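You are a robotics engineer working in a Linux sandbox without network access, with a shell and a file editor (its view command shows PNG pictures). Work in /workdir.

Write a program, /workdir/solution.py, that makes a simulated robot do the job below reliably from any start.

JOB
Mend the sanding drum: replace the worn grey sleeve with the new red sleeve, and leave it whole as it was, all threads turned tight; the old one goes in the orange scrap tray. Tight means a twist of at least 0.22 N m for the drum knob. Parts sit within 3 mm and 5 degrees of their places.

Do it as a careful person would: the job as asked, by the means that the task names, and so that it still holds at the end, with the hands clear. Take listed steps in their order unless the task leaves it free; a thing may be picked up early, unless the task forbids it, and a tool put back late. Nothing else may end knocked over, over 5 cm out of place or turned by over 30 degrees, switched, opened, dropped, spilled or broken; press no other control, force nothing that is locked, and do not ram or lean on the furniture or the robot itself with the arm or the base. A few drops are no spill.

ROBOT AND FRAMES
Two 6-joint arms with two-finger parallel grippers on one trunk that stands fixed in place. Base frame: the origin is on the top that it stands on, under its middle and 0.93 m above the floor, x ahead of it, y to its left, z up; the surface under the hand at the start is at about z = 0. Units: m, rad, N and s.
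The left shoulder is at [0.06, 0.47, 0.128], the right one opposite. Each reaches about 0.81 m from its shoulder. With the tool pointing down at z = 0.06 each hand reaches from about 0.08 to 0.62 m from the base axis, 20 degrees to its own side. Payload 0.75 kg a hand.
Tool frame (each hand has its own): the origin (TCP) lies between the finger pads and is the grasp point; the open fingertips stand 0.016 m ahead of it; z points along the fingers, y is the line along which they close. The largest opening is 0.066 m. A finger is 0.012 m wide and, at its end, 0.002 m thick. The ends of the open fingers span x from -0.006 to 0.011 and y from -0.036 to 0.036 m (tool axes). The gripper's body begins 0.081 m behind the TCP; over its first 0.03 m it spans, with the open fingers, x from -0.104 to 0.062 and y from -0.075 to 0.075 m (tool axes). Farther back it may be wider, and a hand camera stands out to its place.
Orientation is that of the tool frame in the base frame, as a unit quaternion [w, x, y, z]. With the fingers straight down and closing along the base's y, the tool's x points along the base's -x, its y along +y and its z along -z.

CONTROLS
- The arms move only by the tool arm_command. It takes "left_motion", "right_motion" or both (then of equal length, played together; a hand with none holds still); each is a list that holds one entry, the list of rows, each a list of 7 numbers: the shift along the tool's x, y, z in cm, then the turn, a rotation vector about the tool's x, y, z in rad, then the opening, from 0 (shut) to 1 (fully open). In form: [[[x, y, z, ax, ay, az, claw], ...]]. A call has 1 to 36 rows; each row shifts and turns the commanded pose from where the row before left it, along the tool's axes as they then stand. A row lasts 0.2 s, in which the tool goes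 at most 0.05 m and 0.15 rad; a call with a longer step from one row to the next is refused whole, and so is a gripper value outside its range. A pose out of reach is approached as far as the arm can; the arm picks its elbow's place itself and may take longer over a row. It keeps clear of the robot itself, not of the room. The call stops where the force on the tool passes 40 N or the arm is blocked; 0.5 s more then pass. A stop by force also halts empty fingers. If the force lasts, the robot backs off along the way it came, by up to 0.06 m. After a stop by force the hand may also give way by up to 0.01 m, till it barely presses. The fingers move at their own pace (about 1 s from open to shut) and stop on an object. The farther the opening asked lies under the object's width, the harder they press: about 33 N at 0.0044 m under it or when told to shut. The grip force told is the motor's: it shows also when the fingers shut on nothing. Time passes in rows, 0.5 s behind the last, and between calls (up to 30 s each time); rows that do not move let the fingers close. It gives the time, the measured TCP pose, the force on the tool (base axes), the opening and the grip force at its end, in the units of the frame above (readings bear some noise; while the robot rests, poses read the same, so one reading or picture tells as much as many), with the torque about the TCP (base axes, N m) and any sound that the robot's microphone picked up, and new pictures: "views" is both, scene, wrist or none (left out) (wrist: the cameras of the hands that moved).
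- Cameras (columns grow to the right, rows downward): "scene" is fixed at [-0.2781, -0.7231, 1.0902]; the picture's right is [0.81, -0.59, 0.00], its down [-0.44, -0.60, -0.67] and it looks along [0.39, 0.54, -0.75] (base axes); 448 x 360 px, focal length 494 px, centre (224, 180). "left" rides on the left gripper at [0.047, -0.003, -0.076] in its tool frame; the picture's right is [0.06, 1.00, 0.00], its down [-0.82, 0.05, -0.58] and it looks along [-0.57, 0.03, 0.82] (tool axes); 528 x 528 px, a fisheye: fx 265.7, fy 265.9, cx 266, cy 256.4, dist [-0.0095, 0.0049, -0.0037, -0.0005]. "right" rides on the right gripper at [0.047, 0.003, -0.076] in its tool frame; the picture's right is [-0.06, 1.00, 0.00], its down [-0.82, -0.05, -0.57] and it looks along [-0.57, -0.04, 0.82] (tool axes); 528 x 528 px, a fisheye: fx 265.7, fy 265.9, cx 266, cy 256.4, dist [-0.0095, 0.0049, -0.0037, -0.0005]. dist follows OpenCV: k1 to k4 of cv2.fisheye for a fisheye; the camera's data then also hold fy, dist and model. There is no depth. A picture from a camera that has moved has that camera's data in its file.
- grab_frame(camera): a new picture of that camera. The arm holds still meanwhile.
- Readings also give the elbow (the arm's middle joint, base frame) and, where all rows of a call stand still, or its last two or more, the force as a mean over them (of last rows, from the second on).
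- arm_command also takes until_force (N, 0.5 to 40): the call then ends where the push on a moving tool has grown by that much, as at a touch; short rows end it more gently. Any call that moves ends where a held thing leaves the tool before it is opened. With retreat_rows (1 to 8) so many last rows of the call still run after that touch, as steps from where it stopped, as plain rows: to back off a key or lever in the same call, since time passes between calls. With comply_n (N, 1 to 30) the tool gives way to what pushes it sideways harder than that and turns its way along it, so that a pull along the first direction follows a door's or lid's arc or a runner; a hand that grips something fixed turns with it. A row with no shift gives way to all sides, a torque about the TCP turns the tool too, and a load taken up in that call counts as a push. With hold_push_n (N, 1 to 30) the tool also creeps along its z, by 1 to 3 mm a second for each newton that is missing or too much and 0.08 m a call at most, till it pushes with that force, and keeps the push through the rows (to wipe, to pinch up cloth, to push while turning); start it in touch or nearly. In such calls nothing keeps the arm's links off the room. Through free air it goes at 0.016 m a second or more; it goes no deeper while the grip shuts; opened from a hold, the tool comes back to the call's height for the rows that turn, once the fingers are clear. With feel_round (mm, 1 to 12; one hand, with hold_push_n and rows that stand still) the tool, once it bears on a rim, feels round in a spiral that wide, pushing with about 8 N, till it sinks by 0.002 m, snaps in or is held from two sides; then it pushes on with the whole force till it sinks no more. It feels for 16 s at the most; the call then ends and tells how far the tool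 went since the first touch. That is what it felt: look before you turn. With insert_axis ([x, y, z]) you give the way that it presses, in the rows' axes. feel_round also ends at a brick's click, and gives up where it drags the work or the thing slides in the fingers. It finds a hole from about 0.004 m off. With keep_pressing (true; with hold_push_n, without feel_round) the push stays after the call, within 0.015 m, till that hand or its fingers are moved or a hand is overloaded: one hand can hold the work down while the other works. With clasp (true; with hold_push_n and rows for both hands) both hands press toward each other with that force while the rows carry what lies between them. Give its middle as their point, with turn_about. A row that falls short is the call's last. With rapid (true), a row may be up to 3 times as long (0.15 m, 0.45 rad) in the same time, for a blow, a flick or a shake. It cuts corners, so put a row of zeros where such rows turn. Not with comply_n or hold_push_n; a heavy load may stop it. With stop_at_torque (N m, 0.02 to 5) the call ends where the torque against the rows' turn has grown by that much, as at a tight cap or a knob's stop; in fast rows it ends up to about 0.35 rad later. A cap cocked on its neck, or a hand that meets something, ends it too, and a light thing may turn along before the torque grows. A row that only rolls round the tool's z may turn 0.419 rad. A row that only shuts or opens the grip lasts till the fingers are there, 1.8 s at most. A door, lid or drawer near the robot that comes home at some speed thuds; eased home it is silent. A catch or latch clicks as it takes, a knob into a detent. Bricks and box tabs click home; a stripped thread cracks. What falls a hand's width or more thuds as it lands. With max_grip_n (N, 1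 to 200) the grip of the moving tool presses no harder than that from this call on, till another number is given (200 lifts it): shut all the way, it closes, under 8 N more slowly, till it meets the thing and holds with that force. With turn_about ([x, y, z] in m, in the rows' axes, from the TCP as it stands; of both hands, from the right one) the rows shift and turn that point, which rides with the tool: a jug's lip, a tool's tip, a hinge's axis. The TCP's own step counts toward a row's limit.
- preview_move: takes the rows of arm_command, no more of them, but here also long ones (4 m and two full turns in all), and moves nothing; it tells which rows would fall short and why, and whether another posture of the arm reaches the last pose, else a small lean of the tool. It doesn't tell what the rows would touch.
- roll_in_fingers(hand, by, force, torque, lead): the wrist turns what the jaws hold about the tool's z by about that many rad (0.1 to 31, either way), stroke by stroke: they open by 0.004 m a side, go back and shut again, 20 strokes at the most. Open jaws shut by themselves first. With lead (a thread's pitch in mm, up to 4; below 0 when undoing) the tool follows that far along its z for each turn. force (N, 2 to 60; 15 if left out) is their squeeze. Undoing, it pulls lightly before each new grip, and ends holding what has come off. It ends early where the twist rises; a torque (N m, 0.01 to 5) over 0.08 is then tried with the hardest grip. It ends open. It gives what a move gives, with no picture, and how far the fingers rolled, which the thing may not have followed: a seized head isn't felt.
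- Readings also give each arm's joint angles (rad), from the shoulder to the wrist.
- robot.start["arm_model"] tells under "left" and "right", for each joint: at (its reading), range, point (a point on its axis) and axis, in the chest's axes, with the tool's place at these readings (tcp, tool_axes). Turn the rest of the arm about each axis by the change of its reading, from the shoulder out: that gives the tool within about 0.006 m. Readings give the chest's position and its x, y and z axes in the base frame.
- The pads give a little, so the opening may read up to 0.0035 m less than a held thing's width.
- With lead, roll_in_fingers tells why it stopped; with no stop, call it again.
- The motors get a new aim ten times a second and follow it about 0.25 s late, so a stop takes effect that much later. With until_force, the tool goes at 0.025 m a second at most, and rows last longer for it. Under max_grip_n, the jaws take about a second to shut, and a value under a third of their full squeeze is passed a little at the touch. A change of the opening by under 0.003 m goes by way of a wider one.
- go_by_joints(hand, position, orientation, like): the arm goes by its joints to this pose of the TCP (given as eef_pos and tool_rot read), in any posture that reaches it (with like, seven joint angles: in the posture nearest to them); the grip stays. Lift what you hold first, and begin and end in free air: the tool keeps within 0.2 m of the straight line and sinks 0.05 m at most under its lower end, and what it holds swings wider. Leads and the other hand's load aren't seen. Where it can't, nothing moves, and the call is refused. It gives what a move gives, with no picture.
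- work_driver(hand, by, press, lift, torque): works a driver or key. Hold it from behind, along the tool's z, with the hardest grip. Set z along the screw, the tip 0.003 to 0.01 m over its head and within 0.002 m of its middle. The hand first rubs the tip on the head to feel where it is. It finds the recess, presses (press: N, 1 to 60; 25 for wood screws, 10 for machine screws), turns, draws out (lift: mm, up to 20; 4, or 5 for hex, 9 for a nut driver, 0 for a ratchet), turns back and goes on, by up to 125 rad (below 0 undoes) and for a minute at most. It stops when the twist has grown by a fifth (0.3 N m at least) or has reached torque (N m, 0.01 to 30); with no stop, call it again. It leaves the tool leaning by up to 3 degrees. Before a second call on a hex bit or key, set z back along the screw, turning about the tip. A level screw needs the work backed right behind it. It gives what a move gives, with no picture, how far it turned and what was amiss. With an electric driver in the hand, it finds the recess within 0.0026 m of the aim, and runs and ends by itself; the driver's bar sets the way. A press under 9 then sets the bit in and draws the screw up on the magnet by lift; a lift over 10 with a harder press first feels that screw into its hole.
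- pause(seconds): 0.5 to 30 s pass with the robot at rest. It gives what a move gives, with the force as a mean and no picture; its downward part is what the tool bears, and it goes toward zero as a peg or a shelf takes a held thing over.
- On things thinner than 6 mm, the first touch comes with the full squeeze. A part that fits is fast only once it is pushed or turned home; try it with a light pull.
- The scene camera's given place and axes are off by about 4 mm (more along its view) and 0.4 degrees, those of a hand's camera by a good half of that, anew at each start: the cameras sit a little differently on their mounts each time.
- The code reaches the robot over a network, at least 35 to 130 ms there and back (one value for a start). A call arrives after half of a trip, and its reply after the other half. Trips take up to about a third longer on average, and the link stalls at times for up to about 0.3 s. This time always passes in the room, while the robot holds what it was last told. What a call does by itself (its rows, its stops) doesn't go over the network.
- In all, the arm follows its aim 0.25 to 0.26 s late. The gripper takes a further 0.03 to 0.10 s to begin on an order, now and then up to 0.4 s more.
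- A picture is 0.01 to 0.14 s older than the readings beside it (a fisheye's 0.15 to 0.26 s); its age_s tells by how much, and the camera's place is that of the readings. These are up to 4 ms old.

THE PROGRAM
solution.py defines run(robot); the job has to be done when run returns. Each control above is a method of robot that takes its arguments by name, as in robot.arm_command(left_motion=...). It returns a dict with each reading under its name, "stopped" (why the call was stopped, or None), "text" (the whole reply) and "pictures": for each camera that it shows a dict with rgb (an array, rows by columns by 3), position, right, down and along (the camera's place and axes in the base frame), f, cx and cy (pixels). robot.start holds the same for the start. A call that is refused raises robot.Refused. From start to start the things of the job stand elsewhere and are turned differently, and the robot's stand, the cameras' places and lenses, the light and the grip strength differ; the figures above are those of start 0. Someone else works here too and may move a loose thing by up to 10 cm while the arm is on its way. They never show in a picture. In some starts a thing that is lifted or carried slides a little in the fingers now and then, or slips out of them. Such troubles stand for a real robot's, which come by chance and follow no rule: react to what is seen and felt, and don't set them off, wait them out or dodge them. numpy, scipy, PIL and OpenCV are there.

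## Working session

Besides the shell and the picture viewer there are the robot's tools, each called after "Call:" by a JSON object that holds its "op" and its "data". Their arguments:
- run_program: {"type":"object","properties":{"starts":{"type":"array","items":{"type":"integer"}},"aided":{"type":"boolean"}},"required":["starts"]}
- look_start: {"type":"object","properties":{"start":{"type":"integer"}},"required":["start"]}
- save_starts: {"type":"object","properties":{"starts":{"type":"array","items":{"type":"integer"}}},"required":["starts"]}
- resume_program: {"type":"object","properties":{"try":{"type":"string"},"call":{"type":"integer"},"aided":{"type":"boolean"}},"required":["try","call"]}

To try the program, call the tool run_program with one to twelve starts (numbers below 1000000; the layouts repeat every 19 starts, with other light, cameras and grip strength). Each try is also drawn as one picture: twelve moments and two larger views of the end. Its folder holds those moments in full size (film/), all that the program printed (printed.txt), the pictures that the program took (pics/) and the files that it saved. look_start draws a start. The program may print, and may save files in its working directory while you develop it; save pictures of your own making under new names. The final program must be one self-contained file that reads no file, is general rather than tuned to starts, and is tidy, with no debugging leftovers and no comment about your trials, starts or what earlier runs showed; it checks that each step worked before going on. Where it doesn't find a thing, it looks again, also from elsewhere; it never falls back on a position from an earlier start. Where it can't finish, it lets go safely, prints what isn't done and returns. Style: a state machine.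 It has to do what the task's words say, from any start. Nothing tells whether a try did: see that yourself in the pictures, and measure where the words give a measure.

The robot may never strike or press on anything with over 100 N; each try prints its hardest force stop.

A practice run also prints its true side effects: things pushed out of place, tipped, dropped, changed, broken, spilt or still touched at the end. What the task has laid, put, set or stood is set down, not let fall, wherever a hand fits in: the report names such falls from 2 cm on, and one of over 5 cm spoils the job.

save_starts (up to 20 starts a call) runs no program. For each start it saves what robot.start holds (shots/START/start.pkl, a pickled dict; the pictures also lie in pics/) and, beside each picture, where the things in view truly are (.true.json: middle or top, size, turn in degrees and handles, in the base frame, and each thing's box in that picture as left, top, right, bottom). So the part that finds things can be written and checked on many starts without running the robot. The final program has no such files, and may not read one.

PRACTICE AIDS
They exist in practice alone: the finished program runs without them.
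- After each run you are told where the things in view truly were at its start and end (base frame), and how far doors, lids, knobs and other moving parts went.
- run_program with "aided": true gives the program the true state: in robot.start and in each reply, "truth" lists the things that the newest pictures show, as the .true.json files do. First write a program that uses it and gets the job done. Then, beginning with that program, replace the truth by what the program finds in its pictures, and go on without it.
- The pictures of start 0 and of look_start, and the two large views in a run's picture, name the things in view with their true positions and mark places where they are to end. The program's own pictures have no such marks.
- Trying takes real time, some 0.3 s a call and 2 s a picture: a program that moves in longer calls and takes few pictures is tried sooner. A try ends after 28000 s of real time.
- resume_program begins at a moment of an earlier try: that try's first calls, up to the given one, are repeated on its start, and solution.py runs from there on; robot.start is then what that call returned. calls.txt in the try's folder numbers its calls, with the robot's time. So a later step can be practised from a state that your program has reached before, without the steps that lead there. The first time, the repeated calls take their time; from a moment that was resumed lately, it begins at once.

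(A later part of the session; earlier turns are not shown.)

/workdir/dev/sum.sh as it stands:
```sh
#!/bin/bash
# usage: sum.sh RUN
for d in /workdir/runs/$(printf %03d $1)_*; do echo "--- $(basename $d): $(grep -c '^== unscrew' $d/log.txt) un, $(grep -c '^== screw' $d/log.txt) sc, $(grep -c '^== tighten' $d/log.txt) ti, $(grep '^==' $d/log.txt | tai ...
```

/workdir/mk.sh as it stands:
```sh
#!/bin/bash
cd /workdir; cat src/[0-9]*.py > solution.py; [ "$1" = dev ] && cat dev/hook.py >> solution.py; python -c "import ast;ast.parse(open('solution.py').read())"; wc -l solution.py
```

View /workdir/dev/z1.png

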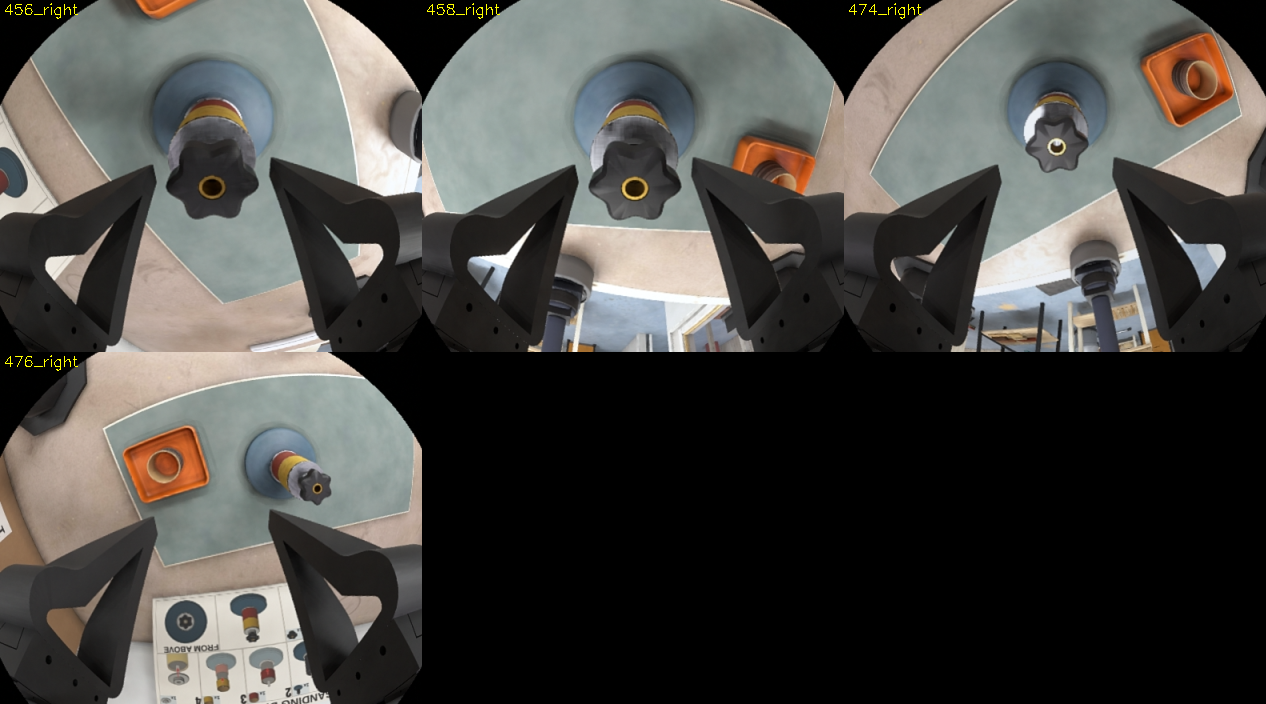

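View /workdir/dev/z.png

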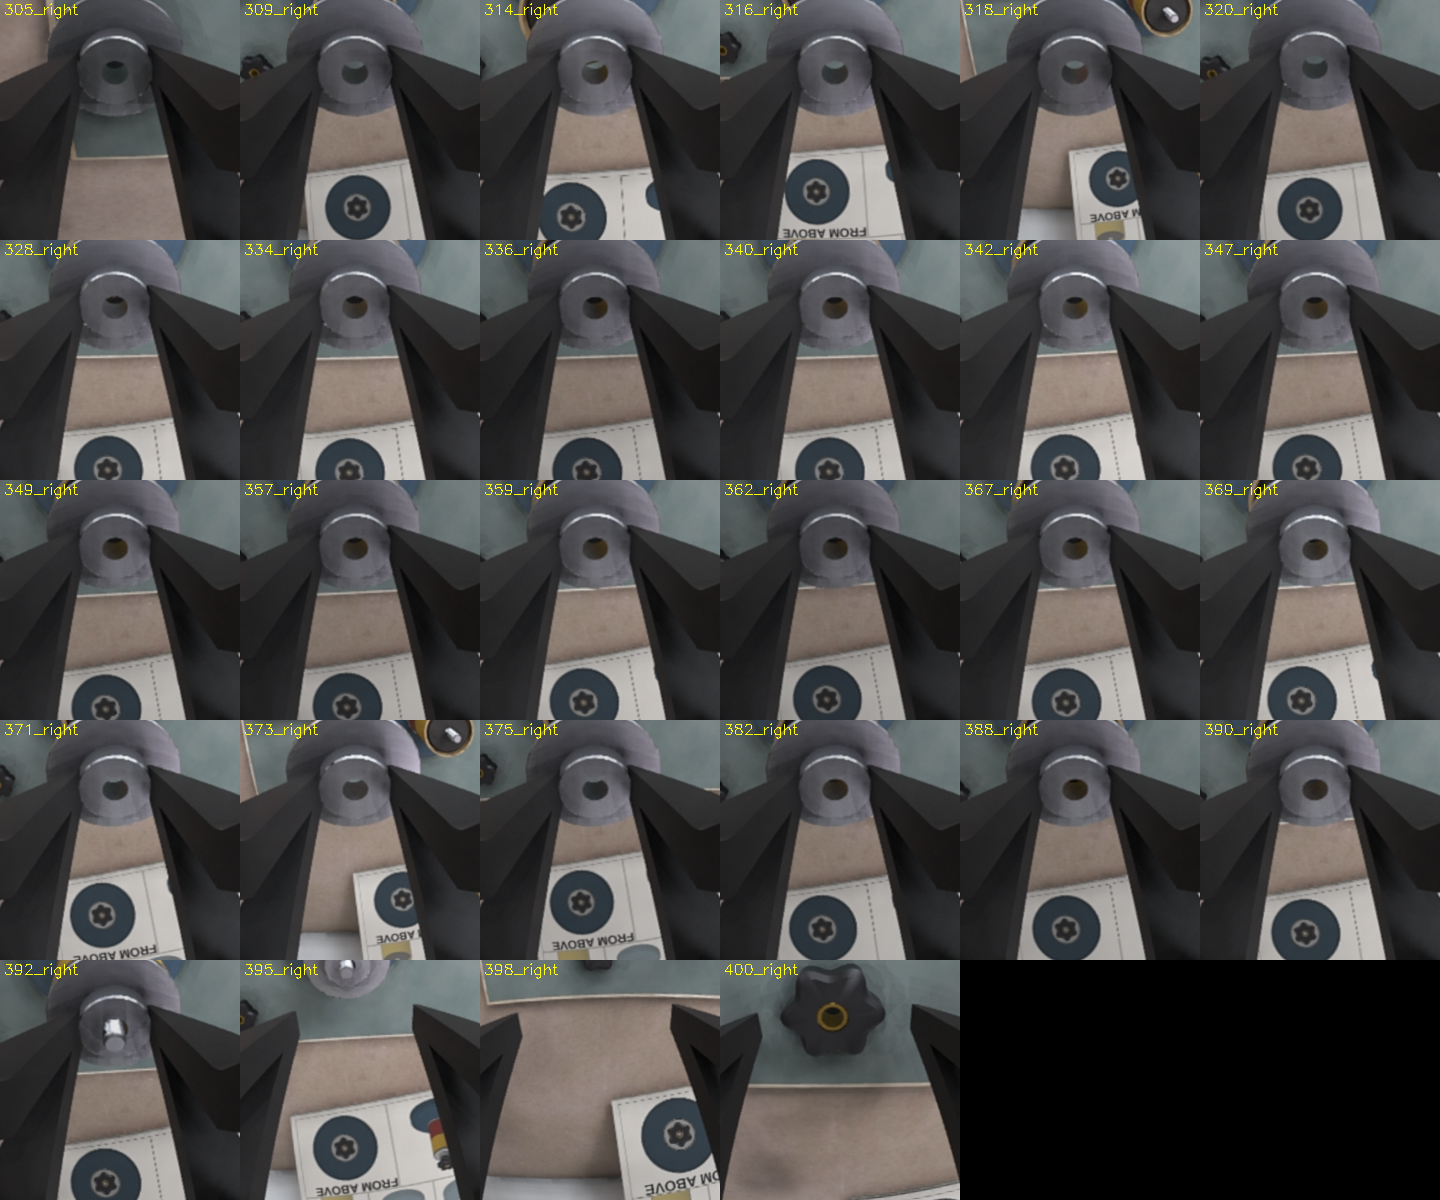

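```bash
cd /workdir && ./mk.sh dev
```

```text
1587 solution.py
```

Call:
{"op": "run_program", "data": {"starts": [2003,3001,3002,3003,3004,3005,3006,3007,3008,3009,3010,3011], "aided": true}}

```text
start 2003: the program ran to its end; ended at 751 s after 420 calls; force stops 0; side effects: none; picture: runs/023_start2003/film.png
truly, at the start (base frame, m): sanding drum stand middle [0.275, -0.12, 0.079], turned -110.0 degrees; new red sleeve middle [0.18, 0.129, 0.03], turned -148.0 degrees; yellow sleeve middle [0.275, -0.12, 0.104], turned -110.0 degrees; flange washer middle [0.275, -0.12, 0.129], turned -110.0 degrees; drum knob middle [0.275, -0.12, 0.146], turned -110.0 degrees; worn grey sleeve middle [0.275, -0.12, 0.066], turned -110.0 degrees; scrap top [0.207, -0.277, 0.015], turned -92.0 degrees; orange scrap tray middle [0.207, -0.277, 0.025], turned -92.0 degrees; long cardboard box middle [0.34, -0.73, 0.1], turned -178.0 degrees; sanding drum kit board middle [0.264, -0.058, 0.006], turned -92.0 degrees
truly, at the end (base frame, m): sanding drum stand middle [0.274, -0.12, 0.079], turned -110.0 degrees; new red sleeve middle [0.275, -0.12, 0.066], turned -147.0 degrees; yellow sleeve middle [0.274, -0.12, 0.104], turned -112.0 degrees; flange washer middle [0.274, -0.12, 0.129], turned -117.0 degrees; drum knob middle [0.274, -0.12, 0.146], turned -18.0 degrees; worn grey sleeve middle [0.207, -0.277, 0.034], turned -110.0 degrees; scrap top [0.207, -0.277, 0.015], turned -92.0 degrees; orange scrap tray middle [0.207, -0.277, 0.025], turned -92.0 degrees; long cardboard box middle [0.34, -0.73, 0.1], turned -178.0 degrees
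truly, parts that move: end chest top drawer slides from 0 (shut) to 420 (open) mm: 0 at the start, 0 to 0 on the way, 0 at the end
Done: the drum has its new sleeve, the knob is tight and the worn sleeve is in the tray.

start 3001: the program ran to its end; ended at 677 s after 394 calls; force stops 0; side effects: none; picture: runs/023_start3001/film.png
truly, at the start (base frame, m): sanding drum stand middle [0.174, -0.021, 0.079], turned -65.0 degrees; new red sleeve middle [0.216, 0.162, 0.03], turned -40.0 degrees; yellow sleeve middle [0.174, -0.021, 0.104], turned -65.0 degrees; flange washer middle [0.174, -0.021, 0.129], turned -65.0 degrees; drum knob middle [0.174, -0.021, 0.146], turned -65.0 degrees; worn grey sleeve middle [0.174, -0.021, 0.066], turned -65.0 degrees; scrap top [0.225, -0.27, 0.015], turned -84.0 degrees; sanding drum kit board middle [0.25, -0.046, 0.006], turned -84.0 degrees; orange scrap tray middle [0.225, -0.27, 0.025], turned -84.0 degrees; sanding drum leaflet middle [0.603, 0.036, 0.133], turned -90.0 degrees
truly, at the end (base frame, m): sanding drum stand middle [0.173, -0.021, 0.079], turned -67.0 degrees; new red sleeve middle [0.173, -0.021, 0.066], turned -44.0 degrees; yellow sleeve middle [0.173, -0.02, 0.104], turned -71.0 degrees; flange washer middle [0.173, -0.021, 0.129], turned -74.0 degrees; drum knob middle [0.173, -0.021, 0.146], turned 86.0 degrees; worn grey sleeve middle [0.225, -0.269, 0.034], turned -65.0 degrees; scrap top [0.225, -0.27, 0.015], turned -84.0 degrees; long cardboard box middle [0.29, -0.68, 0.1], turned -178.0 degrees; orange scrap tray middle [0.225, -0.27, 0.025], turned -84.0 degrees
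truly, parts that move: end chest top drawer slides from 0 (shut) to 420 (open) mm: 0 at the start, 0 to 0 on the way, 0 at the end
Done: the drum has its new sleeve, the knob is tight and the worn sleeve is in the tray.

start 3002: the program ran to its end; ended at 731 s after 429 calls; force stops 0; side effects: none; picture: runs/023_start3002/film.png
truly, at the start (base frame, m): sanding drum stand middle [0.276, -0.001, 0.079], turned -52.0 degrees; new red sleeve middle [0.129, 0.009, 0.03], turned 23.0 degrees; yellow sleeve middle [0.276, -0.001, 0.104], turned -52.0 degrees; flange washer middle [0.276, -0.001, 0.129], turned -52.0 degrees; drum knob middle [0.276, -0.001, 0.146], turned -52.0 degrees; worn grey sleeve middle [0.276, -0.001, 0.066], turned -52.0 degrees; scrap top [0.208, -0.199, 0.015], turned -86.0 degrees; sanding drum kit board middle [0.243, 0.024, 0.006], turned -86.0 degrees; orange scrap tray middle [0.208, -0.199, 0.025], turned -86.0 degrees; sanding drum leaflet middle [0.605, -0.107, 0.133], turned -92.0 degrees
truly, at the end (base frame, m): sanding drum stand middle [0.275, -0.001, 0.079], turned -55.0 degrees; new red sleeve middle [0.274, -0.001, 0.066], turned 18.0 degrees; yellow sleeve middle [0.275, -0.001, 0.104], turned -60.0 degrees; flange washer middle [0.274, 0.0, 0.129], turned -58.0 degrees; drum knob middle [0.275, -0.001, 0.146], turned 99.0 degrees; worn grey sleeve middle [0.206, -0.2, 0.034], turned -52.0 degrees; scrap top [0.208, -0.199, 0.015], turned -86.0 degrees; long cardboard box middle [0.29, -0.73, 0.1], turned -178.0 degrees; orange scrap tray middle [0.208, -0.199, 0.025], turned -86.0 degrees; spare bar lamp middle [0.078, 0.717, 0.011], turned -172.0 degrees
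Trouble in fit: the stand is not where it was
Done: the drum has its new sleeve, the knob is tight and the worn sleeve is in the tray.

start 3003: the program ran to its end; ended at 774 s after 426 calls; force stops 0; side effects: none; picture: runs/023_start3003/film.png
truly, at the start (base frame, m): sanding drum stand middle [0.221, -0.091, 0.079], turned -101.0 degrees; new red sleeve middle [0.211, 0.148, 0.03], turned -43.0 degrees; yellow sleeve middle [0.221, -0.091, 0.104], turned -101.0 degrees; flange washer middle [0.221, -0.091, 0.129], turned -101.0 degrees; drum knob middle [0.221, -0.091, 0.146], turned -101.0 degrees; worn grey sleeve middle [0.221, -0.091, 0.066], turned -101.0 degrees; scrap top [0.211, -0.271, 0.015], turned -97.0 degrees; orange scrap tray middle [0.211, -0.271, 0.025], turned -97.0 degrees; sanding drum kit board middle [0.289, -0.06, 0.006], turned -97.0 degrees; sanding drum leaflet middle [0.629, -0.066, 0.133], turned -95.0 degrees; long cardboard box middle [0.34, -0.68, 0.1], turned -178.0 degrees
truly, at the end (base frame, m): sanding drum stand middle [0.22, -0.091, 0.079], turned -100.0 degrees; new red sleeve middle [0.219, -0.092, 0.066], turned -44.0 degrees; yellow sleeve middle [0.219, -0.092, 0.104], turned -105.0 degrees; flange washer middle [0.219, -0.091, 0.129], turned -108.0 degrees; drum knob middle [0.22, -0.091, 0.146], turned -73.0 degrees; worn grey sleeve middle [0.212, -0.271, 0.034], turned -100.0 degrees; scrap top [0.211, -0.271, 0.015], turned -97.0 degrees; long cardboard box middle [0.34, -0.68, 0.1], turned -178.0 degrees; orange scrap tray middle [0.211, -0.271, 0.025], turned -97.0 degrees; spare bar lamp middle [0.128, 0.767, 0.011], turned -172.0 degrees; sanding drum kit board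 middle [0.289, -0.06, 0.006], turned -97.0 degrees
Trouble in fetch: the red is not where it was
Done: the drum has its new sleeve, the knob is tight and the worn sleeve is in the tray.

start 3004: the program ran to its end; ended at 863 s after 499 calls; force stops 0; side effects: none; picture: runs/023_start3004/film.png
truly, at the start (base frame, m): sanding drum stand middle [0.374, -0.027, 0.079], turned -107.0 degrees; new red sleeve middle [0.278, 0.154, 0.03], turned -12.0 degrees; yellow sleeve middle [0.374, -0.027, 0.104], turned -107.0 degrees; flange washer middle [0.374, -0.027, 0.129], turned -107.0 degrees; drum knob middle [0.374, -0.027, 0.146], turned -107.0 degrees; worn grey sleeve middle [0.374, -0.027, 0.066], turned -107.0 degrees; scrap top [0.257, -0.238, 0.015], turned -97.0 degrees; orange scrap tray middle [0.257, -0.238, 0.025], turned -97.0 degrees; sanding drum kit board middle [0.333, -0.026, 0.006], turned -97.0 degrees; sanding drum leaflet middle [0.676, 0.099, 0.133], turned -91.0 degrees
truly, at the end (base frame, m): sanding drum stand middle [0.375, -0.032, 0.079], turned -113.0 degrees; new red sleeve middle [0.375, -0.032, 0.066], turned 40.0 degrees; yellow sleeve middle [0.375, -0.032, 0.104], turned -118.0 degrees; flange washer middle [0.375, -0.032, 0.129], turned -124.0 degrees; drum knob middle [0.375, -0.032, 0.146], turned -93.0 degrees; worn grey sleeve middle [0.258, -0.238, 0.034], turned -108.0 degrees; scrap top [0.257, -0.239, 0.015], turned -97.0 degrees; long cardboard box middle [0.39, -0.68, 0.1], turned -178.0 degrees; orange scrap tray middle [0.257, -0.239, 0.025], turned -97.0 degrees; spare bar lamp middle [0.178, 0.767, 0.011], turned -172.0 degrees; end chest top drawer middle [0.164, -0.58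, -0.145], slid to 0.0 (shut 0.0, open 0.42)
truly, parts that move: end chest top drawer slides from 0 (shut) to 420 (open) mm: 0 at the start, 0 to 0 on the way, 0 at the end
Trouble in fetch: the red is not where it was
Done: the drum has its new sleeve, the knob is tight and the worn sleeve is in the tray.

start 3005: the program ran to its end; ended at 680 s after 379 calls; force stops 0; side effects: none; picture: runs/023_start3005/film.png
truly, at the start (base frame, m): sanding drum stand middle [0.266, -0.056, 0.079], turned -89.0 degrees; new red sleeve middle [0.264, 0.087, 0.03], turned -26.0 degrees; yellow sleeve middle [0.266, -0.056, 0.104], turned -89.0 degrees; flange washer middle [0.266, -0.056, 0.129], turned -89.0 degrees; drum knob middle [0.266, -0.056, 0.146], turned -89.0 degrees; worn grey sleeve middle [0.266, -0.056, 0.066], turned -89.0 degrees; scrap top [0.264, -0.213, 0.015], turned -82.0 degrees; sanding drum kit board middle [0.283, 0.012, 0.006], turned -82.0 degrees; orange scrap tray middle [0.264, -0.213, 0.025], turned -82.0 degrees; sanding drum leaflet middle [0.64, -0.02, 0.133], turned -96.0 degrees
truly, at the end (base frame, m): sanding drum stand middle [0.264, -0.057, 0.079], turned -89.0 degrees; new red sleeve middle [0.264, -0.058, 0.066], turned -27.0 degrees; yellow sleeve middle [0.264, -0.057, 0.104], turned -84.0 degrees; flange washer middle [0.264, -0.058, 0.129], turned -96.0 degrees; drum knob middle [0.264, -0.057, 0.146], turned -137.0 degrees; worn grey sleeve middle [0.262, -0.213, 0.034], turned -88.0 degrees; scrap top [0.264, -0.213, 0.015], turned -82.0 degrees; long cardboard box middle [0.34, -0.68, 0.1], turned -178.0 degrees; orange scrap tray middle [0.264, -0.213, 0.025], turned -82.0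 degrees
Done: the drum has its new sleeve, the knob is tight and the worn sleeve is in the tray.

start 3006: the program ran to its end; ended at 694 s after 382 calls; force stops 0; side effects: none; picture: runs/023_start3006/film.png
truly, at the start (base frame, m): sanding drum stand middle [0.353, 0.065, 0.079], turned -94.0 degrees; new red sleeve middle [0.347, 0.196, 0.03], turned -123.0 degrees; yellow sleeve middle [0.353, 0.065, 0.104], turned -94.0 degrees; flange washer middle [0.353, 0.065, 0.129], turned -94.0 degrees; drum knob middle [0.353, 0.065, 0.146], turned -94.0 degrees; worn grey sleeve middle [0.353, 0.065, 0.066], turned -94.0 degrees; scrap top [0.289, -0.147, 0.015], turned -83.0 degrees; orange scrap tray middle [0.289, -0.147, 0.025], turned -83.0 degrees; sanding drum kit board middle [0.314, 0.077, 0.006], turned -83.0 degrees; sanding drum leaflet middle [0.654, 0.038, 0.133], turned -92.0 degrees
truly, at the end (base frame, m): sanding drum stand middle [0.352, 0.064, 0.079], turned -95.0 degrees; new red sleeve middle [0.352, 0.065, 0.066], turned -127.0 degrees; yellow sleeve middle [0.352, 0.064, 0.104], turned -107.0 degrees; flange washer middle [0.352, 0.064, 0.129], turned -101.0 degrees; drum knob middle [0.352, 0.064, 0.146], turned 45.0 degrees; worn grey sleeve middle [0.278, -0.148, 0.034], turned -101.0 degrees; scrap top [0.289, -0.147, 0.015], turned -83.0 degrees; long cardboard box middle [0.34, -0.68, 0.1], turned -178.0 degrees; orange scrap tray middle [0.289, -0.147, 0.025], turned -83.0 degrees; spare bar lamp middle [0.128, 0.767, 0.011], turned -172.0 degrees; sanding drum kit board middle [0.314, 0.077, 0.006], turned -83.0 degrees
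Done: the drum has its new sleeve, the knob is tight and the worn sleeve is in the tray.

start 3007: the program ran to its end; ended at 654 s after 354 calls; force stops 0; side effects: none; picture: runs/023_start3007/film.png
truly, at the start (base frame, m): sanding drum stand middle [0.38, -0.182, 0.079], turned -129.0 degrees; new red sleeve middle [0.399, 0.027, 0.03], turned -110.0 degrees; yellow sleeve middle [0.38, -0.182, 0.104], turned -129.0 degrees; flange washer middle [0.38, -0.182, 0.129], turned -129.0 degrees; drum knob middle [0.38, -0.182, 0.146], turned -129.0 degrees; worn grey sleeve middle [0.38, -0.182, 0.066], turned -129.0 degrees; scrap top [0.342, -0.361, 0.015], turned -83.0 degrees; orange scrap tray middle [0.342, -0.361, 0.025], turned -83.0 degrees; sanding drum kit board middle [0.367, -0.136, 0.006], turned -83.0 degrees; spare bar lamp middle [0.178, 0.667, 0.011], turned -172.0 degrees; long cardboard box middle [0.39, -0.78, 0.1], turned -178.0 degrees
truly, at the end (base frame, m): sanding drum stand middle [0.38, -0.181, 0.079], turned -129.0 degrees; new red sleeve middle [0.38, -0.18, 0.066], turned -110.0 degrees; yellow sleeve middle [0.381, -0.181, 0.104], turned -133.0 degrees; flange washer middle [0.381, -0.181, 0.129], turned -132.0 degrees; drum knob middle [0.38, -0.181, 0.146], turned -2.0 degrees; worn grey sleeve middle [0.341, -0.359, 0.034], turned -128.0 degrees; scrap top [0.342, -0.361, 0.015], turned -83.0 degrees; orange scrap tray middle [0.342, -0.361, 0.025], turned -83.0 degrees; long cardboard box middle [0.39, -0.78, 0.1], turned -178.0 degrees; sanding drum kit board middle [0.367, -0.136, 0.006], turned -83.0 degrees
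truly, parts that move: end chest top drawer slides from 0 (shut) to 420 (open) mm: 0 at the start, 0 to 0 on the way, 0 at the end
Done: the drum has its new sleeve, the knob is tight and the worn sleeve is in the tray.

start 3008: the program ran to its end; ended at 721 s after 392 calls; force stops 0; side effects: none; picture: runs/023_start3008/film.png
truly, at the start (base frame, m): sanding drum stand middle [0.318, -0.123, 0.079], turned -45.0 degrees; new red sleeve middle [0.17, 0.162, 0.03], turned -125.0 degrees; yellow sleeve middle [0.318, -0.123, 0.104], turned -45.0 degrees; flange washer middle [0.318, -0.123, 0.129], turned -45.0 degrees; drum knob middle [0.318, -0.123, 0.146], turned -45.0 degrees; worn grey sleeve middle [0.318, -0.123, 0.066], turned -45.0 degrees; scrap top [0.213, -0.283, 0.015], turned -92.0 degrees; orange scrap tray middle [0.213, -0.283, 0.025], turned -92.0 degrees; sanding drum kit board middle [0.269, -0.065, 0.006], turned -92.0 degrees; sanding drum leaflet middle [0.558, 0.019, 0.133], turned -94.0 degrees; spare bar lamp middle [0.128, 0.717, 0.011], turned -172.0 degrees
truly, at the end (base frame, m): sanding drum stand middle [0.318, -0.124, 0.079], turned -45.0 degrees; new red sleeve middle [0.318, -0.123, 0.066], turned -127.0 degrees; yellow sleeve middle [0.319, -0.124, 0.104], turned -49.0 degrees; flange washer middle [0.317, -0.124, 0.129], turned -50.0 degrees; drum knob middle [0.318, -0.124, 0.146], turned 101.0 degrees; worn grey sleeve middle [0.212, -0.283, 0.034], turned -45.0 degrees; scrap top [0.213, -0.284, 0.015], turned -92.0 degrees; orange scrap tray middle [0.213, -0.284, 0.025], turned -92.0 degrees; long cardboard box middle [0.34, -0.73, 0.1], turned -178.0 degrees; sanding drum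 kit board middle [0.269, -0.065, 0.006], turned -92.0 degrees
truly, parts that move: end chest top drawer slides from 0 (shut) to 420 (open) mm: 0 at the start, 0 to 0 on the way, 0 at the end
Done: the drum has its new sleeve, the knob is tight and the worn sleeve is in the tray.

start 3009: the program ran to its end; ended at 698 s after 386 calls; force stops 0; side effects: none; picture: runs/023_start3009/film.png
truly, at the start (base frame, m): sanding drum stand middle [0.273, 0.013, 0.079], turned -82.0 degrees; new red sleeve middle [0.212, 0.158, 0.03], turned -149.0 degrees; yellow sleeve middle [0.273, 0.013, 0.104], turned -82.0 degrees; flange washer middle [0.273, 0.013, 0.129], turned -82.0 degrees; drum knob middle [0.273, 0.013, 0.146], turned -82.0 degrees; worn grey sleeve middle [0.273, 0.013, 0.066], turned -82.0 degrees; scrap top [0.264, -0.173, 0.015], turned -88.0 degrees; orange scrap tray middle [0.264, -0.173, 0.025], turned -88.0 degrees; sanding drum kit board middle [0.305, 0.049, 0.006], turned -88.0 degrees; sanding drum leaflet middle [0.614, -0.033, 0.133], turned -82.0 degrees
truly, at the end (base frame, m): sanding drum stand middle [0.273, 0.017, 0.079], turned -81.0 degrees; new red sleeve middle [0.274, 0.017, 0.066], turned -153.0 degrees; yellow sleeve middle [0.273, 0.017, 0.104], turned -86.0 degrees; flange washer middle [0.273, 0.018, 0.129], turned -77.0 degrees; drum knob middle [0.273, 0.017, 0.146], turned -25.0 degrees; worn grey sleeve middle [0.262, -0.171, 0.034], turned -80.0 degrees; scrap top [0.264, -0.173, 0.015], turned -88.0 degrees; long cardboard box middle [0.34, -0.68, 0.1], turned -178.0 degrees; orange scrap tray middle [0.264, -0.173, 0.025], turned -88.0 degrees; spare bar lamp middle [0.128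, 0.767, 0.011], turned -172.0 degrees; end chest top drawer middle [0.114, -0.58, -0.145], slid to 0.0 (shut 0.0, open 0.42)
truly, parts that move: end chest top drawer slides from 0 (shut) to 420 (open) mm: 0 at the start, 0 to 0 on the way, 0 at the end
Trouble in lift: the left arm stopped: stopped in row 9 (left hand): the held thing left the tool; the commanded pose is now the measured one
Done: the drum has its new sleeve, the knob is tight and the worn sleeve is in the tray.

start 3010: the program ran to its end; ended at 689 s after 373 calls; force stops 0; side effects: none; picture: runs/023_start3010/film.png
truly, at the start (base frame, m): sanding drum stand middle [0.275, -0.12, 0.079], turned -110.0 degrees; new red sleeve middle [0.18, 0.129, 0.03], turned -148.0 degrees; yellow sleeve middle [0.275, -0.12, 0.104], turned -110.0 degrees; flange washer middle [0.275, -0.12, 0.129], turned -110.0 degrees; drum knob middle [0.275, -0.12, 0.146], turned -110.0 degrees; worn grey sleeve middle [0.275, -0.12, 0.066], turned -110.0 degrees; scrap top [0.207, -0.277, 0.015], turned -92.0 degrees; orange scrap tray middle [0.207, -0.277, 0.025], turned -92.0 degrees; long cardboard box middle [0.34, -0.73, 0.1], turned -178.0 degrees
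truly, at the end (base frame, m): sanding drum stand middle [0.275, -0.121, 0.079], turned -110.0 degrees; new red sleeve middle [0.274, -0.12, 0.066], turned -149.0 degrees; yellow sleeve middle [0.275, -0.12, 0.104], turned -108.0 degrees; flange washer middle [0.275, -0.121, 0.129], turned -117.0 degrees; drum knob middle [0.275, -0.121, 0.146], turned -141.0 degrees; worn grey sleeve middle [0.206, -0.275, 0.034], turned -110.0 degrees; scrap top [0.207, -0.277, 0.015], turned -92.0 degrees; orange scrap tray middle [0.207, -0.277, 0.025], turned -92.0 degrees; long cardboard box middle [0.34, -0.73, 0.1], turned -178.0 degrees; spare bar lamp middle [0.128, 0.717, 0.011], turned -172.0 degrees
truly, parts that move: end chest top drawer slides from 0 (shut) to 420 (open) mm: 0 at the start, 0 to 0 on the way, 0 at the end
Done: the drum has its new sleeve, the knob is tight and the worn sleeve is in the tray.

start 3011: the program ran to its end; ended at 670 s after 377 calls; force stops 0; side effects: none; picture: runs/023_start3011/film.png
truly, at the start (base frame, m): sanding drum stand middle [0.282, -0.033, 0.079], turned -87.0 degrees; new red sleeve middle [0.171, 0.103, 0.03], turned 110.0 degrees; yellow sleeve middle [0.282, -0.033, 0.104], turned -87.0 degrees; flange washer middle [0.282, -0.033, 0.129], turned -87.0 degrees; drum knob middle [0.282, -0.033, 0.146], turned -87.0 degrees; worn grey sleeve middle [0.282, -0.033, 0.066], turned -87.0 degrees; scrap top [0.254, -0.205, 0.015], turned -84.0 degrees; orange scrap tray middle [0.254, -0.205, 0.025], turned -84.0 degrees; sanding drum kit board middle [0.28, 0.019, 0.006], turned -84.0 degrees; sanding drum leaflet middle [0.631, 0.073, 0.133], turned -86.0 degrees
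truly, at the end (base frame, m): sanding drum stand middle [0.281, -0.035, 0.079], turned -87.0 degrees; new red sleeve middle [0.281, -0.035, 0.066], turned 103.0 degrees; yellow sleeve middle [0.281, -0.034, 0.104], turned -76.0 degrees; flange washer middle [0.281, -0.034, 0.129], turned -87.0 degrees; drum knob middle [0.281, -0.035, 0.146], turned 38.0 degrees; worn grey sleeve middle [0.254, -0.213, 0.034], turned -86.0 degrees; scrap top [0.254, -0.205, 0.015], turned -84.0 degrees; long cardboard box middle [0.34, -0.68, 0.1], turned -178.0 degrees; orange scrap tray middle [0.254, -0.205, 0.025], turned -84.0 degrees; spare bar lamp middle [0.128, 0.767, 0.011], turned -172.0 degrees; end chest top drawer middle [0.114, -0.58, -0.145], slid to 0.0 (shut 0.0, open 0.42)
truly, parts that move: end chest top drawer slides from 0 (shut) to 420 (open) mm: 0 at the start, 0 to 0 on the way, 0 at the end
Done: the drum has its new sleeve, the knob is tight and the worn sleeve is in the tray.
```

```bash
cd /workdir && dev/sum.sh 23
```

```text
--- 023_start2003: 8 un, 8 sc, 1 ti, == finish knob t=747 real=1599
480:   STOP stopped in row 11 (right hand): the torque grew by the amount asked; the commanded pose is now the measured one [0.2, 1.6, 0.4] 0.24
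508:## Done: the drum has its new sleeve, the knob is tight and the worn sleeve is in the tray.
--- 023_start3001: 8 un, 8 sc, 1 ti, == finish knob t=672 real=1501
435:   STOP stopped in row 7 (left hand): the torque grew by the amount asked; the commanded pose is now the measured one [0.4, 2.4, -1.3] 0.21
464:## Done: the drum has its new sleeve, the knob is tight and the worn sleeve is in the tray.
--- 023_start3002: 8 un, 8 sc, 1 ti, == finish knob t=726 real=1585
319:## Trouble in fit: the stand is not where it was
478:   STOP stopped in row 8 (left hand): the torque grew by the amount asked; the commanded pose is now the measured one [2.2, -3.5, 1.9] 0.3
505:## Done: the drum has its new sleeve, the knob is tight and the worn sleeve is in the tray.
--- 023_start3003: 8 un, 8 sc, 1 ti, == finish knob t=770 real=1600
229:   TRUTH red [0.182, 0.033, 0.03] 0 -> [0.248, 0.101, 0.03] 0
232:## Trouble in fetch: the red is not where it was
485:   STOP stopped in row 14 (right hand): the torque grew by the amount asked; the commanded pose is now the measured one [1.0, 1.7, 0.5] 0.21
517:## Done: the drum has its new sleeve, the knob is tight and the worn sleeve is in the tray.
--- 023_start3004: 8 un, 8 sc, 1 ti, == finish knob t=859 real=1717
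228:   TRUTH red [0.217, 0.011, 0.03] 0 -> [0.259, -0.052, 0.03] 0
231:## Trouble in fetch: the red is not where it was
521:   STOP stopped in row 8 (right hand): the torque grew by the amount asked; the commanded pose is now the measured one [7.0, 10.5, 10.8] 0.22
550:## Done: the drum has its new sleeve, the knob is tight and the worn sleeve is in the tray.
--- 023_start3005: 9 un, 8 sc, 1 ti, == finish knob t=676 real=1529
465:   STOP stopped in row 11 (right hand): the torque grew by the amount asked; the commanded pose is now the measured one [1.0, 1.1, -0.3] 0.27
494:## Done: the drum has its new sleeve, the knob is tight and the worn sleeve is in the tray.
--- 023_start3006: 8 un, 8 sc, 1 ti, == finish knob t=689 real=1499
448:   STOP stopped in row 11 (left hand): the torque grew by the amount asked; the commanded pose is now the measured one [2.6, -3.5, 6.7] 0.25
478:## Done: the drum has its new sleeve, the knob is tight and the worn sleeve is in the tray.
--- 023_start3007: 8 un, 8 sc, 1 ti, == finish knob t=651 real=1453
432:   STOP stopped in row 16 (right hand): the torque grew by the amount asked; the commanded pose is now the measured one [-2.7, -1.3, 0.0] 0.28
461:## Done: the drum has its new sleeve, the knob is tight and the worn sleeve is in the tray.
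--- 023_start3008: 8 un, 8 sc, 1 ti, == finish knob t=717 real=1574
460:   STOP stopped in row 15 (right hand): the torque grew by the amount asked; the commanded pose is now the measured one [1.3, 1.9, -0.7] 0.26
488:## Done: the drum has its new sleeve, the knob is tight and the worn sleeve is in the tray.
--- 023_start3009: 8 un, 8 sc, 1 ti, == finish knob t=694 real=1520
134:   STOP stopped in row 9 (left hand): the held thing left the tool; the commanded pose is now the measured one [3.5, -5.8, 2.8] 0.06
135:## Trouble in lift: the left arm stopped: stopped in row 9 (left hand): the held thing left the tool; the commanded pose is now the measured one
454:   STOP stopped in row 7 (left hand): the torque grew by the amount asked; the commanded pose is now the measured one [-2.5, 5.8, -1.2] 0.22
485:## Done: the drum has its new sleeve, the knob is tight and the worn sleeve is in the tray.
--- 023_start3010: 9 un, 8 sc, 1 ti, == finish knob t=685 real=1507
450:   STOP stopped in row 7 (right hand): the torque grew by the amount asked; the commanded pose is now the measured one [-1.4, 0.8, -0.2] 0.24
479:## Done: the drum has its new sleeve, the knob is tight and the worn sleeve is in the tray.
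--- 023_start3011: 8 un, 8 sc, 1 ti, == finish knob t=666 real=1439
428:   STOP stopped in row 8 (right hand): the torque grew by the amount asked; the commanded pose is now the measured one [-1.3, 0.1, -0.5] 0.26
457:## Done: the drum has its new sleeve, the knob is tight and the worn sleeve is in the tray.
```

```bash
cd /workdir && sed -n 112,160p runs/023_start3009/log.txt | cut -c1-230; echo; sed -n 305,322p runs/023_start3002/log.txt | cut -c1-260; echo; grep -n -B8 -A8 "left the tool" runs/020_start1003/log.txt | cut -c1-230 | head -24
```

```text
      held knob 0.98 {'black': 0.9, 'brass': 0.86} x0.83 [289.1, 186.1, 187.8] tilt 1 err [1.5, -1.5, 0.3] T[0.293, 0.19, 0.199] -1.0 tilt 1 in tool [-0.3, 0.0, 28.6]
      sight stand 0.76 {'blue': 0.77, 'grey': 0.78, 'yellow': 0.81, 'steel': 0.59} x1.00 [271.9, 9.9, 11.8] tilt 0 err [-0.6, -0.5, 0.3] T[0.273, 0.013, 0.079] -81.0 tilt 0
      sight red 0.83 {'tan': 0.59} x1.00 [208.5, 154.0, 10.6] tilt 0 err [0.9, 0.3, -0.4] T[0.212, 0.158, 0.03] -149.0 tilt 0
== set_down knob t=202 real=423
  [20] t207 l n 45 p [293.1, 184.8, 55.4] ax [-0.7 -0.1] yaw -1 off [1.3, -2.1, 1.0] [ 2.4  1.4 -0.7] o 0.0345 F [0.7, -1.0, 2.7] elb 1.962
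      held knob 0.96 {'black': 0.91, 'brass': 0.88} x0.83 [293.0, 184.8, 26.8] tilt 1 err [1.5, -2.0, -0.7] T[0.297, 0.189, 0.039] -3.0 tilt 1 in tool [-0.3, 0.0, 28.6]
      jaws 0.056 0.0565 p [291.3, 185.0, 38.4]
  [21] t215 l n 82 p [289.9, 187.0, 98.0] ax [0.4 0.7] yaw 0 off [1.3, -1.5, 1.4] [ 2.7  1.4 -0.6] o 0.0565 F [1.3, -0.1, -5.0] elb 1.906
      sight knob 0.99 {'black': 0.87, 'brass': 0.73} x1.00 [291.5, 184.9, 10.0] tilt 0 err [1.7, -1.9, -1.5] T[0.295, 0.189, 0.023] -2.0 tilt 0
== plan knob t=215 real=450
      leg washer left c1.9 lean 0.0 [0. 0.] [0.3735 0.2119 0.011 ]
== fetch washer t=215 real=451
      jaws 0.042 0.0426 p [290.4, 186.4, 98.9]
  [22] t221 l n 216 p [273.6, 8.7, 213.9] ax [ 0.4 -0.1] yaw 1 off [1.7, 2.4, 1.3] [2.9 0.9 1.1] o 0.0426 F [-6.0, 12.5, -5.3] elb 0.806
      sight stand 0.84 {'blue': 0.77, 'steel': 0.7} x1.00 [272.6, 11.6, 11.5] tilt 0 err [-0.3, 1.4, -0.0] T[0.273, 0.013, 0.079] -81.0 tilt 0
      sight tray 0.99 {'orange': 0.66, 'not orange': 0.69} x1.00 [267.1, -174.8, 11.9] tilt 0 err [-1.6, 1.0, 0.9] T[0.264, -0.173, 0.025] -88.0 tilt 0
      sight red 0.77 {'red': 0.83, 'tan': 0.64} x1.00 [208.6, 156.6, 9.6] tilt 0 err [1.0, 3.0, -1.4] T[0.212, 0.158, 0.03] -149.0 tilt 0
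      sight knob 0.93 {'black': 0.76, 'brass': 0.48} x1.00 [290.6, 188.1, 10.1] tilt 0 err [0.8, 1.3, -1.4] T[0.295, 0.189, 0.023] -2.0 tilt 0
  [23] t224 l n 141 p [274.6, 9.4, 155.0] ax [-0.2  0.5] yaw -1 off [2.3, 2.3, 0.9] [2.9 1.  0.4] o 0.0426 F [5.0, -11.5, 2.2] elb 1.038
      sight stand 0.84 {'blue': 0.8, 'yellow': 0.75, 'steel': 0.48} x0.94 [272.4, 10.9, 12.0] tilt 0 err [-0.4, 0.8, 0.5] T[0.273, 0.013, 0.079] -81.0 tilt 0
      jaws 0 0.0246 p [274.3, 11.6, 145.2]
== lift washer t=233 real=486
   STOP stopped in row 9 (left hand): the held thing left the tool; the commanded pose is now the measured one [3.5, -5.8, 2.8] 0.06
## Trouble in lift: the left arm stopped: stopped in row 9 (left hand): the held thing left the tool; the commanded pose is now the measured one
== recover washer t=235 real=491
      jaws 0.042 0.0416 p [273.2, 12.2, 173.9]
== survey washer t=240 real=495
  [24] t242 l n 210 p [288.8, 199.9, 292.2] ax [0. 0.] yaw 1 off [-0.7, -1.9, 1.9] [3.2 0.9 0.9] o 0.0416 F [5.2, -5.8, 2.8] elb 1.37
      SEARCH stand 0.78 {'blue': 0.78} x1.00 [272.2, 11.1, 8.7] tilt 0 err [-0.4, -1.0, -2.8] T[0.273, 0.015, 0.079] -80.0 tilt 0
      on knob None rise None
      stack ['grey', 'yellow', 'washer']
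      sight stand 0.79 {'blue': 0.77, 'grey': 0.75, 'yellow': 0.86, 'steel': 0.74} x1.00 [272.1, 12.0, 11.4] tilt 0 err [-0.7, -0.7, -0.1] T[0.273, 0.015, 0.079] -80.0 tilt 0
      sight tray 0.94 {'orange': 0.76, 'not orange': 0.54} x0.72 [266.4, -175.6, 11.0] tilt 0 err [-2.3, 0.2, -0.0] T[0.264, -0.173, 0.025] -88.0 tilt 0
      sight red 0.62 {'tan': 0.53} x1.00 [208.3, 154.6, 10.3] tilt 0 err [0.8, 1.0, -0.7] T[0.212, 0.158, 0.03] -149.0 tilt 0
      sight knob 0.97 {'black': 0.66, 'brass': 0.39} x1.00 [290.8, 186.0, 11.0] tilt 0 err [1.1, -0.9, -0.5] T[0.295, 0.189, 0.023] -2.0 tilt 0
== plan washer t=242 real=507
      leg washer left c1.9 lean 0.0 [0. 0.] [0.3735 0.2119 0.011 ]
== fetch washer t=242 real=507
      jaws 0.042 0.0416 p [288.6, 200.8, 292.3]
  [25] t250 l n 214 p [279.8, 11.5, 212.2] ax [0.  0.1] yaw 1 off [0.5, 3.0, 1.2] [2.7 0.8 1.1] o 0.0416 F [-5.4, 11.9, -5.7] elb 0.789
      sight stand 0.86 {'blue': 0.75, 'steel': 0.73} x1.00 [273.0, 13.9, 11.7] tilt 0 err [0.3, 1.6, 0.2] T[0.273, 0.015, 0.079] -80.0 tilt 0
      sight tray 1.00 {'orange': 0.63, 'not orange': 0.62} x1.00 [267.1, -174.3, 12.0] tilt 0 err [-1.5, 1.5, 1.0] T[0.264, -0.173, 0.025] -88.0 tilt 0
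      sight red 0.79 {'red': 0.83, 'tan': 0.64} x1.00 [208.4, 157.3, 9.2] tilt 0 err [0.8, 3.8, -1.8] T[0.212, 0.158, 0.03] -149.0 tilt 0
      sight knob 0.97 {'black': 0.77, 'brass': 0.47} x1.00 [290.4, 188.7, 10.2] tilt 0 err [0.7, 1.8, -1.3] T[0.295, 0.189, 0.023] -2.0 tilt 0
  [26] t253 l n 128 p [277.3, 11.3, 152.5] ax [-0.1  0.6] yaw -1 off [1.4, 2.6, 0.7] [2.9 0.9 0.4] o 0.0416 F [6.5, -11.4, 2.2] elb 1.047
      sight stand 0.80 {'blue': 0.81, 'yellow': 0.75, 'steel': 0.46} x0.95 [272.8, 12.9, 12.2] tilt 0 err [0.1, 0.5, 0.7] T[0.273, 0.015, 0.079] -80.0 tilt 0
      jaws 0 0.0237 p [273.5, 13.3, 144.6]
== lift washer t=259 real=539
  [27] t262 l n 161 p [272.1, 14.9, 181.6] ax [ 0.2 -0.3] yaw 0 off [0.5, 2.9, 1.3] [2.9 0.7 0.7] o 0.0233 F [-5.0, 9.9, -3.5] elb 0.997

      held washer 0.97 {'steel': 0.53} x0.75 [270.8, -4.0, 150.8] tilt 1 err [-2.8, -1.8, 0.8] T[0.275, 0.0, 0.156] -51.0 tilt 0 in tool [2.3, -0.2, 21.7]
      sight stand 0.92 {'blue': 0.85, 'black': 0.21, 'yellow': 0.8} x0.55 [270.1, -4.3, 12.5] tilt 1 err [-3.4, -2.6, 0.9] T[0.276, 0.0, 0.079] -51.0 tilt 0
      offset [-1.6, 1.2, 138.4]
  [70] t490 r n 53 p [272.4, -7.0, 171.7] ax [0.4 0.7] yaw 0 off [-6.2, 4.9, 0.8] [ 0.1 -0.1  0.6] o 0.0248 F [6.5, 14.0, 3.6] elb 0.911
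      held washer 0.97 {'steel': 0.55} x0.75 [270.3, -6.9, 150.0] tilt 0 err [-4.4, -2.8, 1.0] T[0.276, -0.002, 0.155] -50.0 tilt 1 in tool [2.2, -0.2, 21.7]
      sight stand 0.88 {'blue': 0.82, 'black': 0.01, 'yellow': 0.81} x0.59 [267.9, -4.9, 11.9] tilt 1 err [-5.4, -3.3, 0.4] T[0.276, 0.0, 0.079] -51.0 tilt 0
      offset [-0.4, -0.8, 138.1]
  [71] t493 r n 56 p [271.1, -6.5, 167.7] ax [0.4 1.8] yaw 0 off [-7.7, 5.6, 1.0] [ 0.3 -0.2  0.3] o 0.0248 F [3.9, 6.4, 2.5] elb 0.942
      held washer 0.96 {'steel': 0.55} x0.75 [269.1, -6.1, 145.9] tilt 1 err [-5.6, -4.0, 0.9] T[0.276, 0.0, 0.151] -50.0 tilt 1 in tool [2.2, -0.3, 21.8]
      sight stand 0.88 {'blue': 0.78, 'black': 0.17, 'yellow': 0.8} x0.60 [265.9, -5.9, 12.1] tilt 1 err [-7.0, -4.3, 0.5] T[0.276, 0.0, 0.079] -51.0 tilt 0
      offset [-0.1, 1.0, 133.9]
  [72] t496 r n 48 p [271.7, -6.3, 170.5] ax [-0.1  0.5] yaw 0 off [-8.1, 5.9, 1.2] [ 0.3 -0.2  0.5] o 0.0248 F [2.2, 5.3, 0.0] elb 0.883
      held washer 0.94 {'steel': 0.53} x0.75 [269.4, -6.3, 148.7] tilt 1 err [-6.1, -4.1, 1.7] T[0.277, 0.0, 0.153] -50.0 tilt 1 in tool [2.2, -0.2, 21.8]
      sight stand None
## Trouble in fit: the stand is not where it was
== recover washer t=496 real=1019
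  [73] t499 r n 109 p [278.9, -5.1, 215.7] ax [1.6 0.2] yaw 1 off [-2.9, 1.2, 0.0] [-1.1 -0.4  1.9] o 0.0248 F [-5.3, -10.9, -5.2] elb 0.658
      held washer 0.91 {'steel': 0.55} x0.74 [277.2, -5.2, 194.1] tilt 1 err [0.5, -2.0, 0.0] T[0.278, -0.001, 0.2] -50.0 tilt 1 in tool [2.3, -0.2, 21.6]

309-      sight washer 0.95 {'steel': 0.78} x1.00 [395.5, 143.0, 8.5] tilt 0 err [0.1, -1.0, -2.5] T[0.393, 0.138, 0.017] -73.0 tilt 0
310-  [63] t426 l n 24 p [398.8, 143.5, 48.4] ax [-0.3 -0.2] yaw 0 off [-3.5, 3.3, 4.0] [-0.9 -0.8 -2.6] o 0.0417 F [0.8, -1.3, 3.1] elb 1.449
311-      sight washer 0.92 {'steel': 0.76} x0.93 [394.7, 144.4, 12.2] tilt 0 err [-0.7, 0.5, 1.2] T[0.393, 0.138, 0.017] -73.0 tilt 0
312-      jaws 0 0.0235 p [396.6, 143.7, 33.8]
313-== lift washer t=433 real=685
314-  [64] t435 l n 32 p [396.7, 142.0, 50.2] ax [-0.4  0. ] yaw 0 off [-3.3, 2.9, 3.6] [-1.1 -0.8 -2.7] o 0.023 F [1.8, -1.2, -4.4] elb 1.442
315-      held washer 0.88 {'steel': 0.6} x0.72 [394.7, 142.2, 29.0] tilt 0 err [-1.7, 0.2, 1.0] T[0.394, 0.136, 0.034] -69.0 tilt 0 in tool [1.9, 0.1, 21.2]
316-== deliver washer t=435 real=691
317:   STOP stopped in row 9 (left hand): the held thing left the tool; the commanded pose is now the measured one [2.7, -2.5, 1.7] 0.02
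318:## Trouble in deliver: the left arm stopped: stopped in row 9 (left hand): the held thing left the tool; the commanded pose is now the measured one
319-== recover washer t=437 real=694
320-      jaws 0.042 0.0414 p [396.2, 142.3, 128.9]
321-== survey washer t=443 real=699
322-  [65] t445 l n 250 p [275.2, 202.8, 295.0] ax [1.  0.2] yaw 0 off [-4.6, 1.5, 3.5] [-0.6 -0.8 -2.7] o 0.0414 F [5.3, -6.2, 4.5] elb 1.375
323-      SEARCH stand 0.84 {'blue': 0.82} x1.00 [282.0, 30.9, 11.5] tilt 0 err [-2.2, -0.1, 0.0] T[0.281, 0.026, 0.079] -78.0 tilt 0
324-      on knob None rise None
325-      stack ['red', 'yellow']
326-      sight stand 0.76 {'blue': 0.83, 'black': 0.61, 'red': 0.73, 'yellow': 0.8} x1.00 [283.7, 30.6, 10.7] tilt 0 err [-0.8, -0.9, -0.8] T[0.281, 0.026, 0.079] -78.0 tilt 0
```

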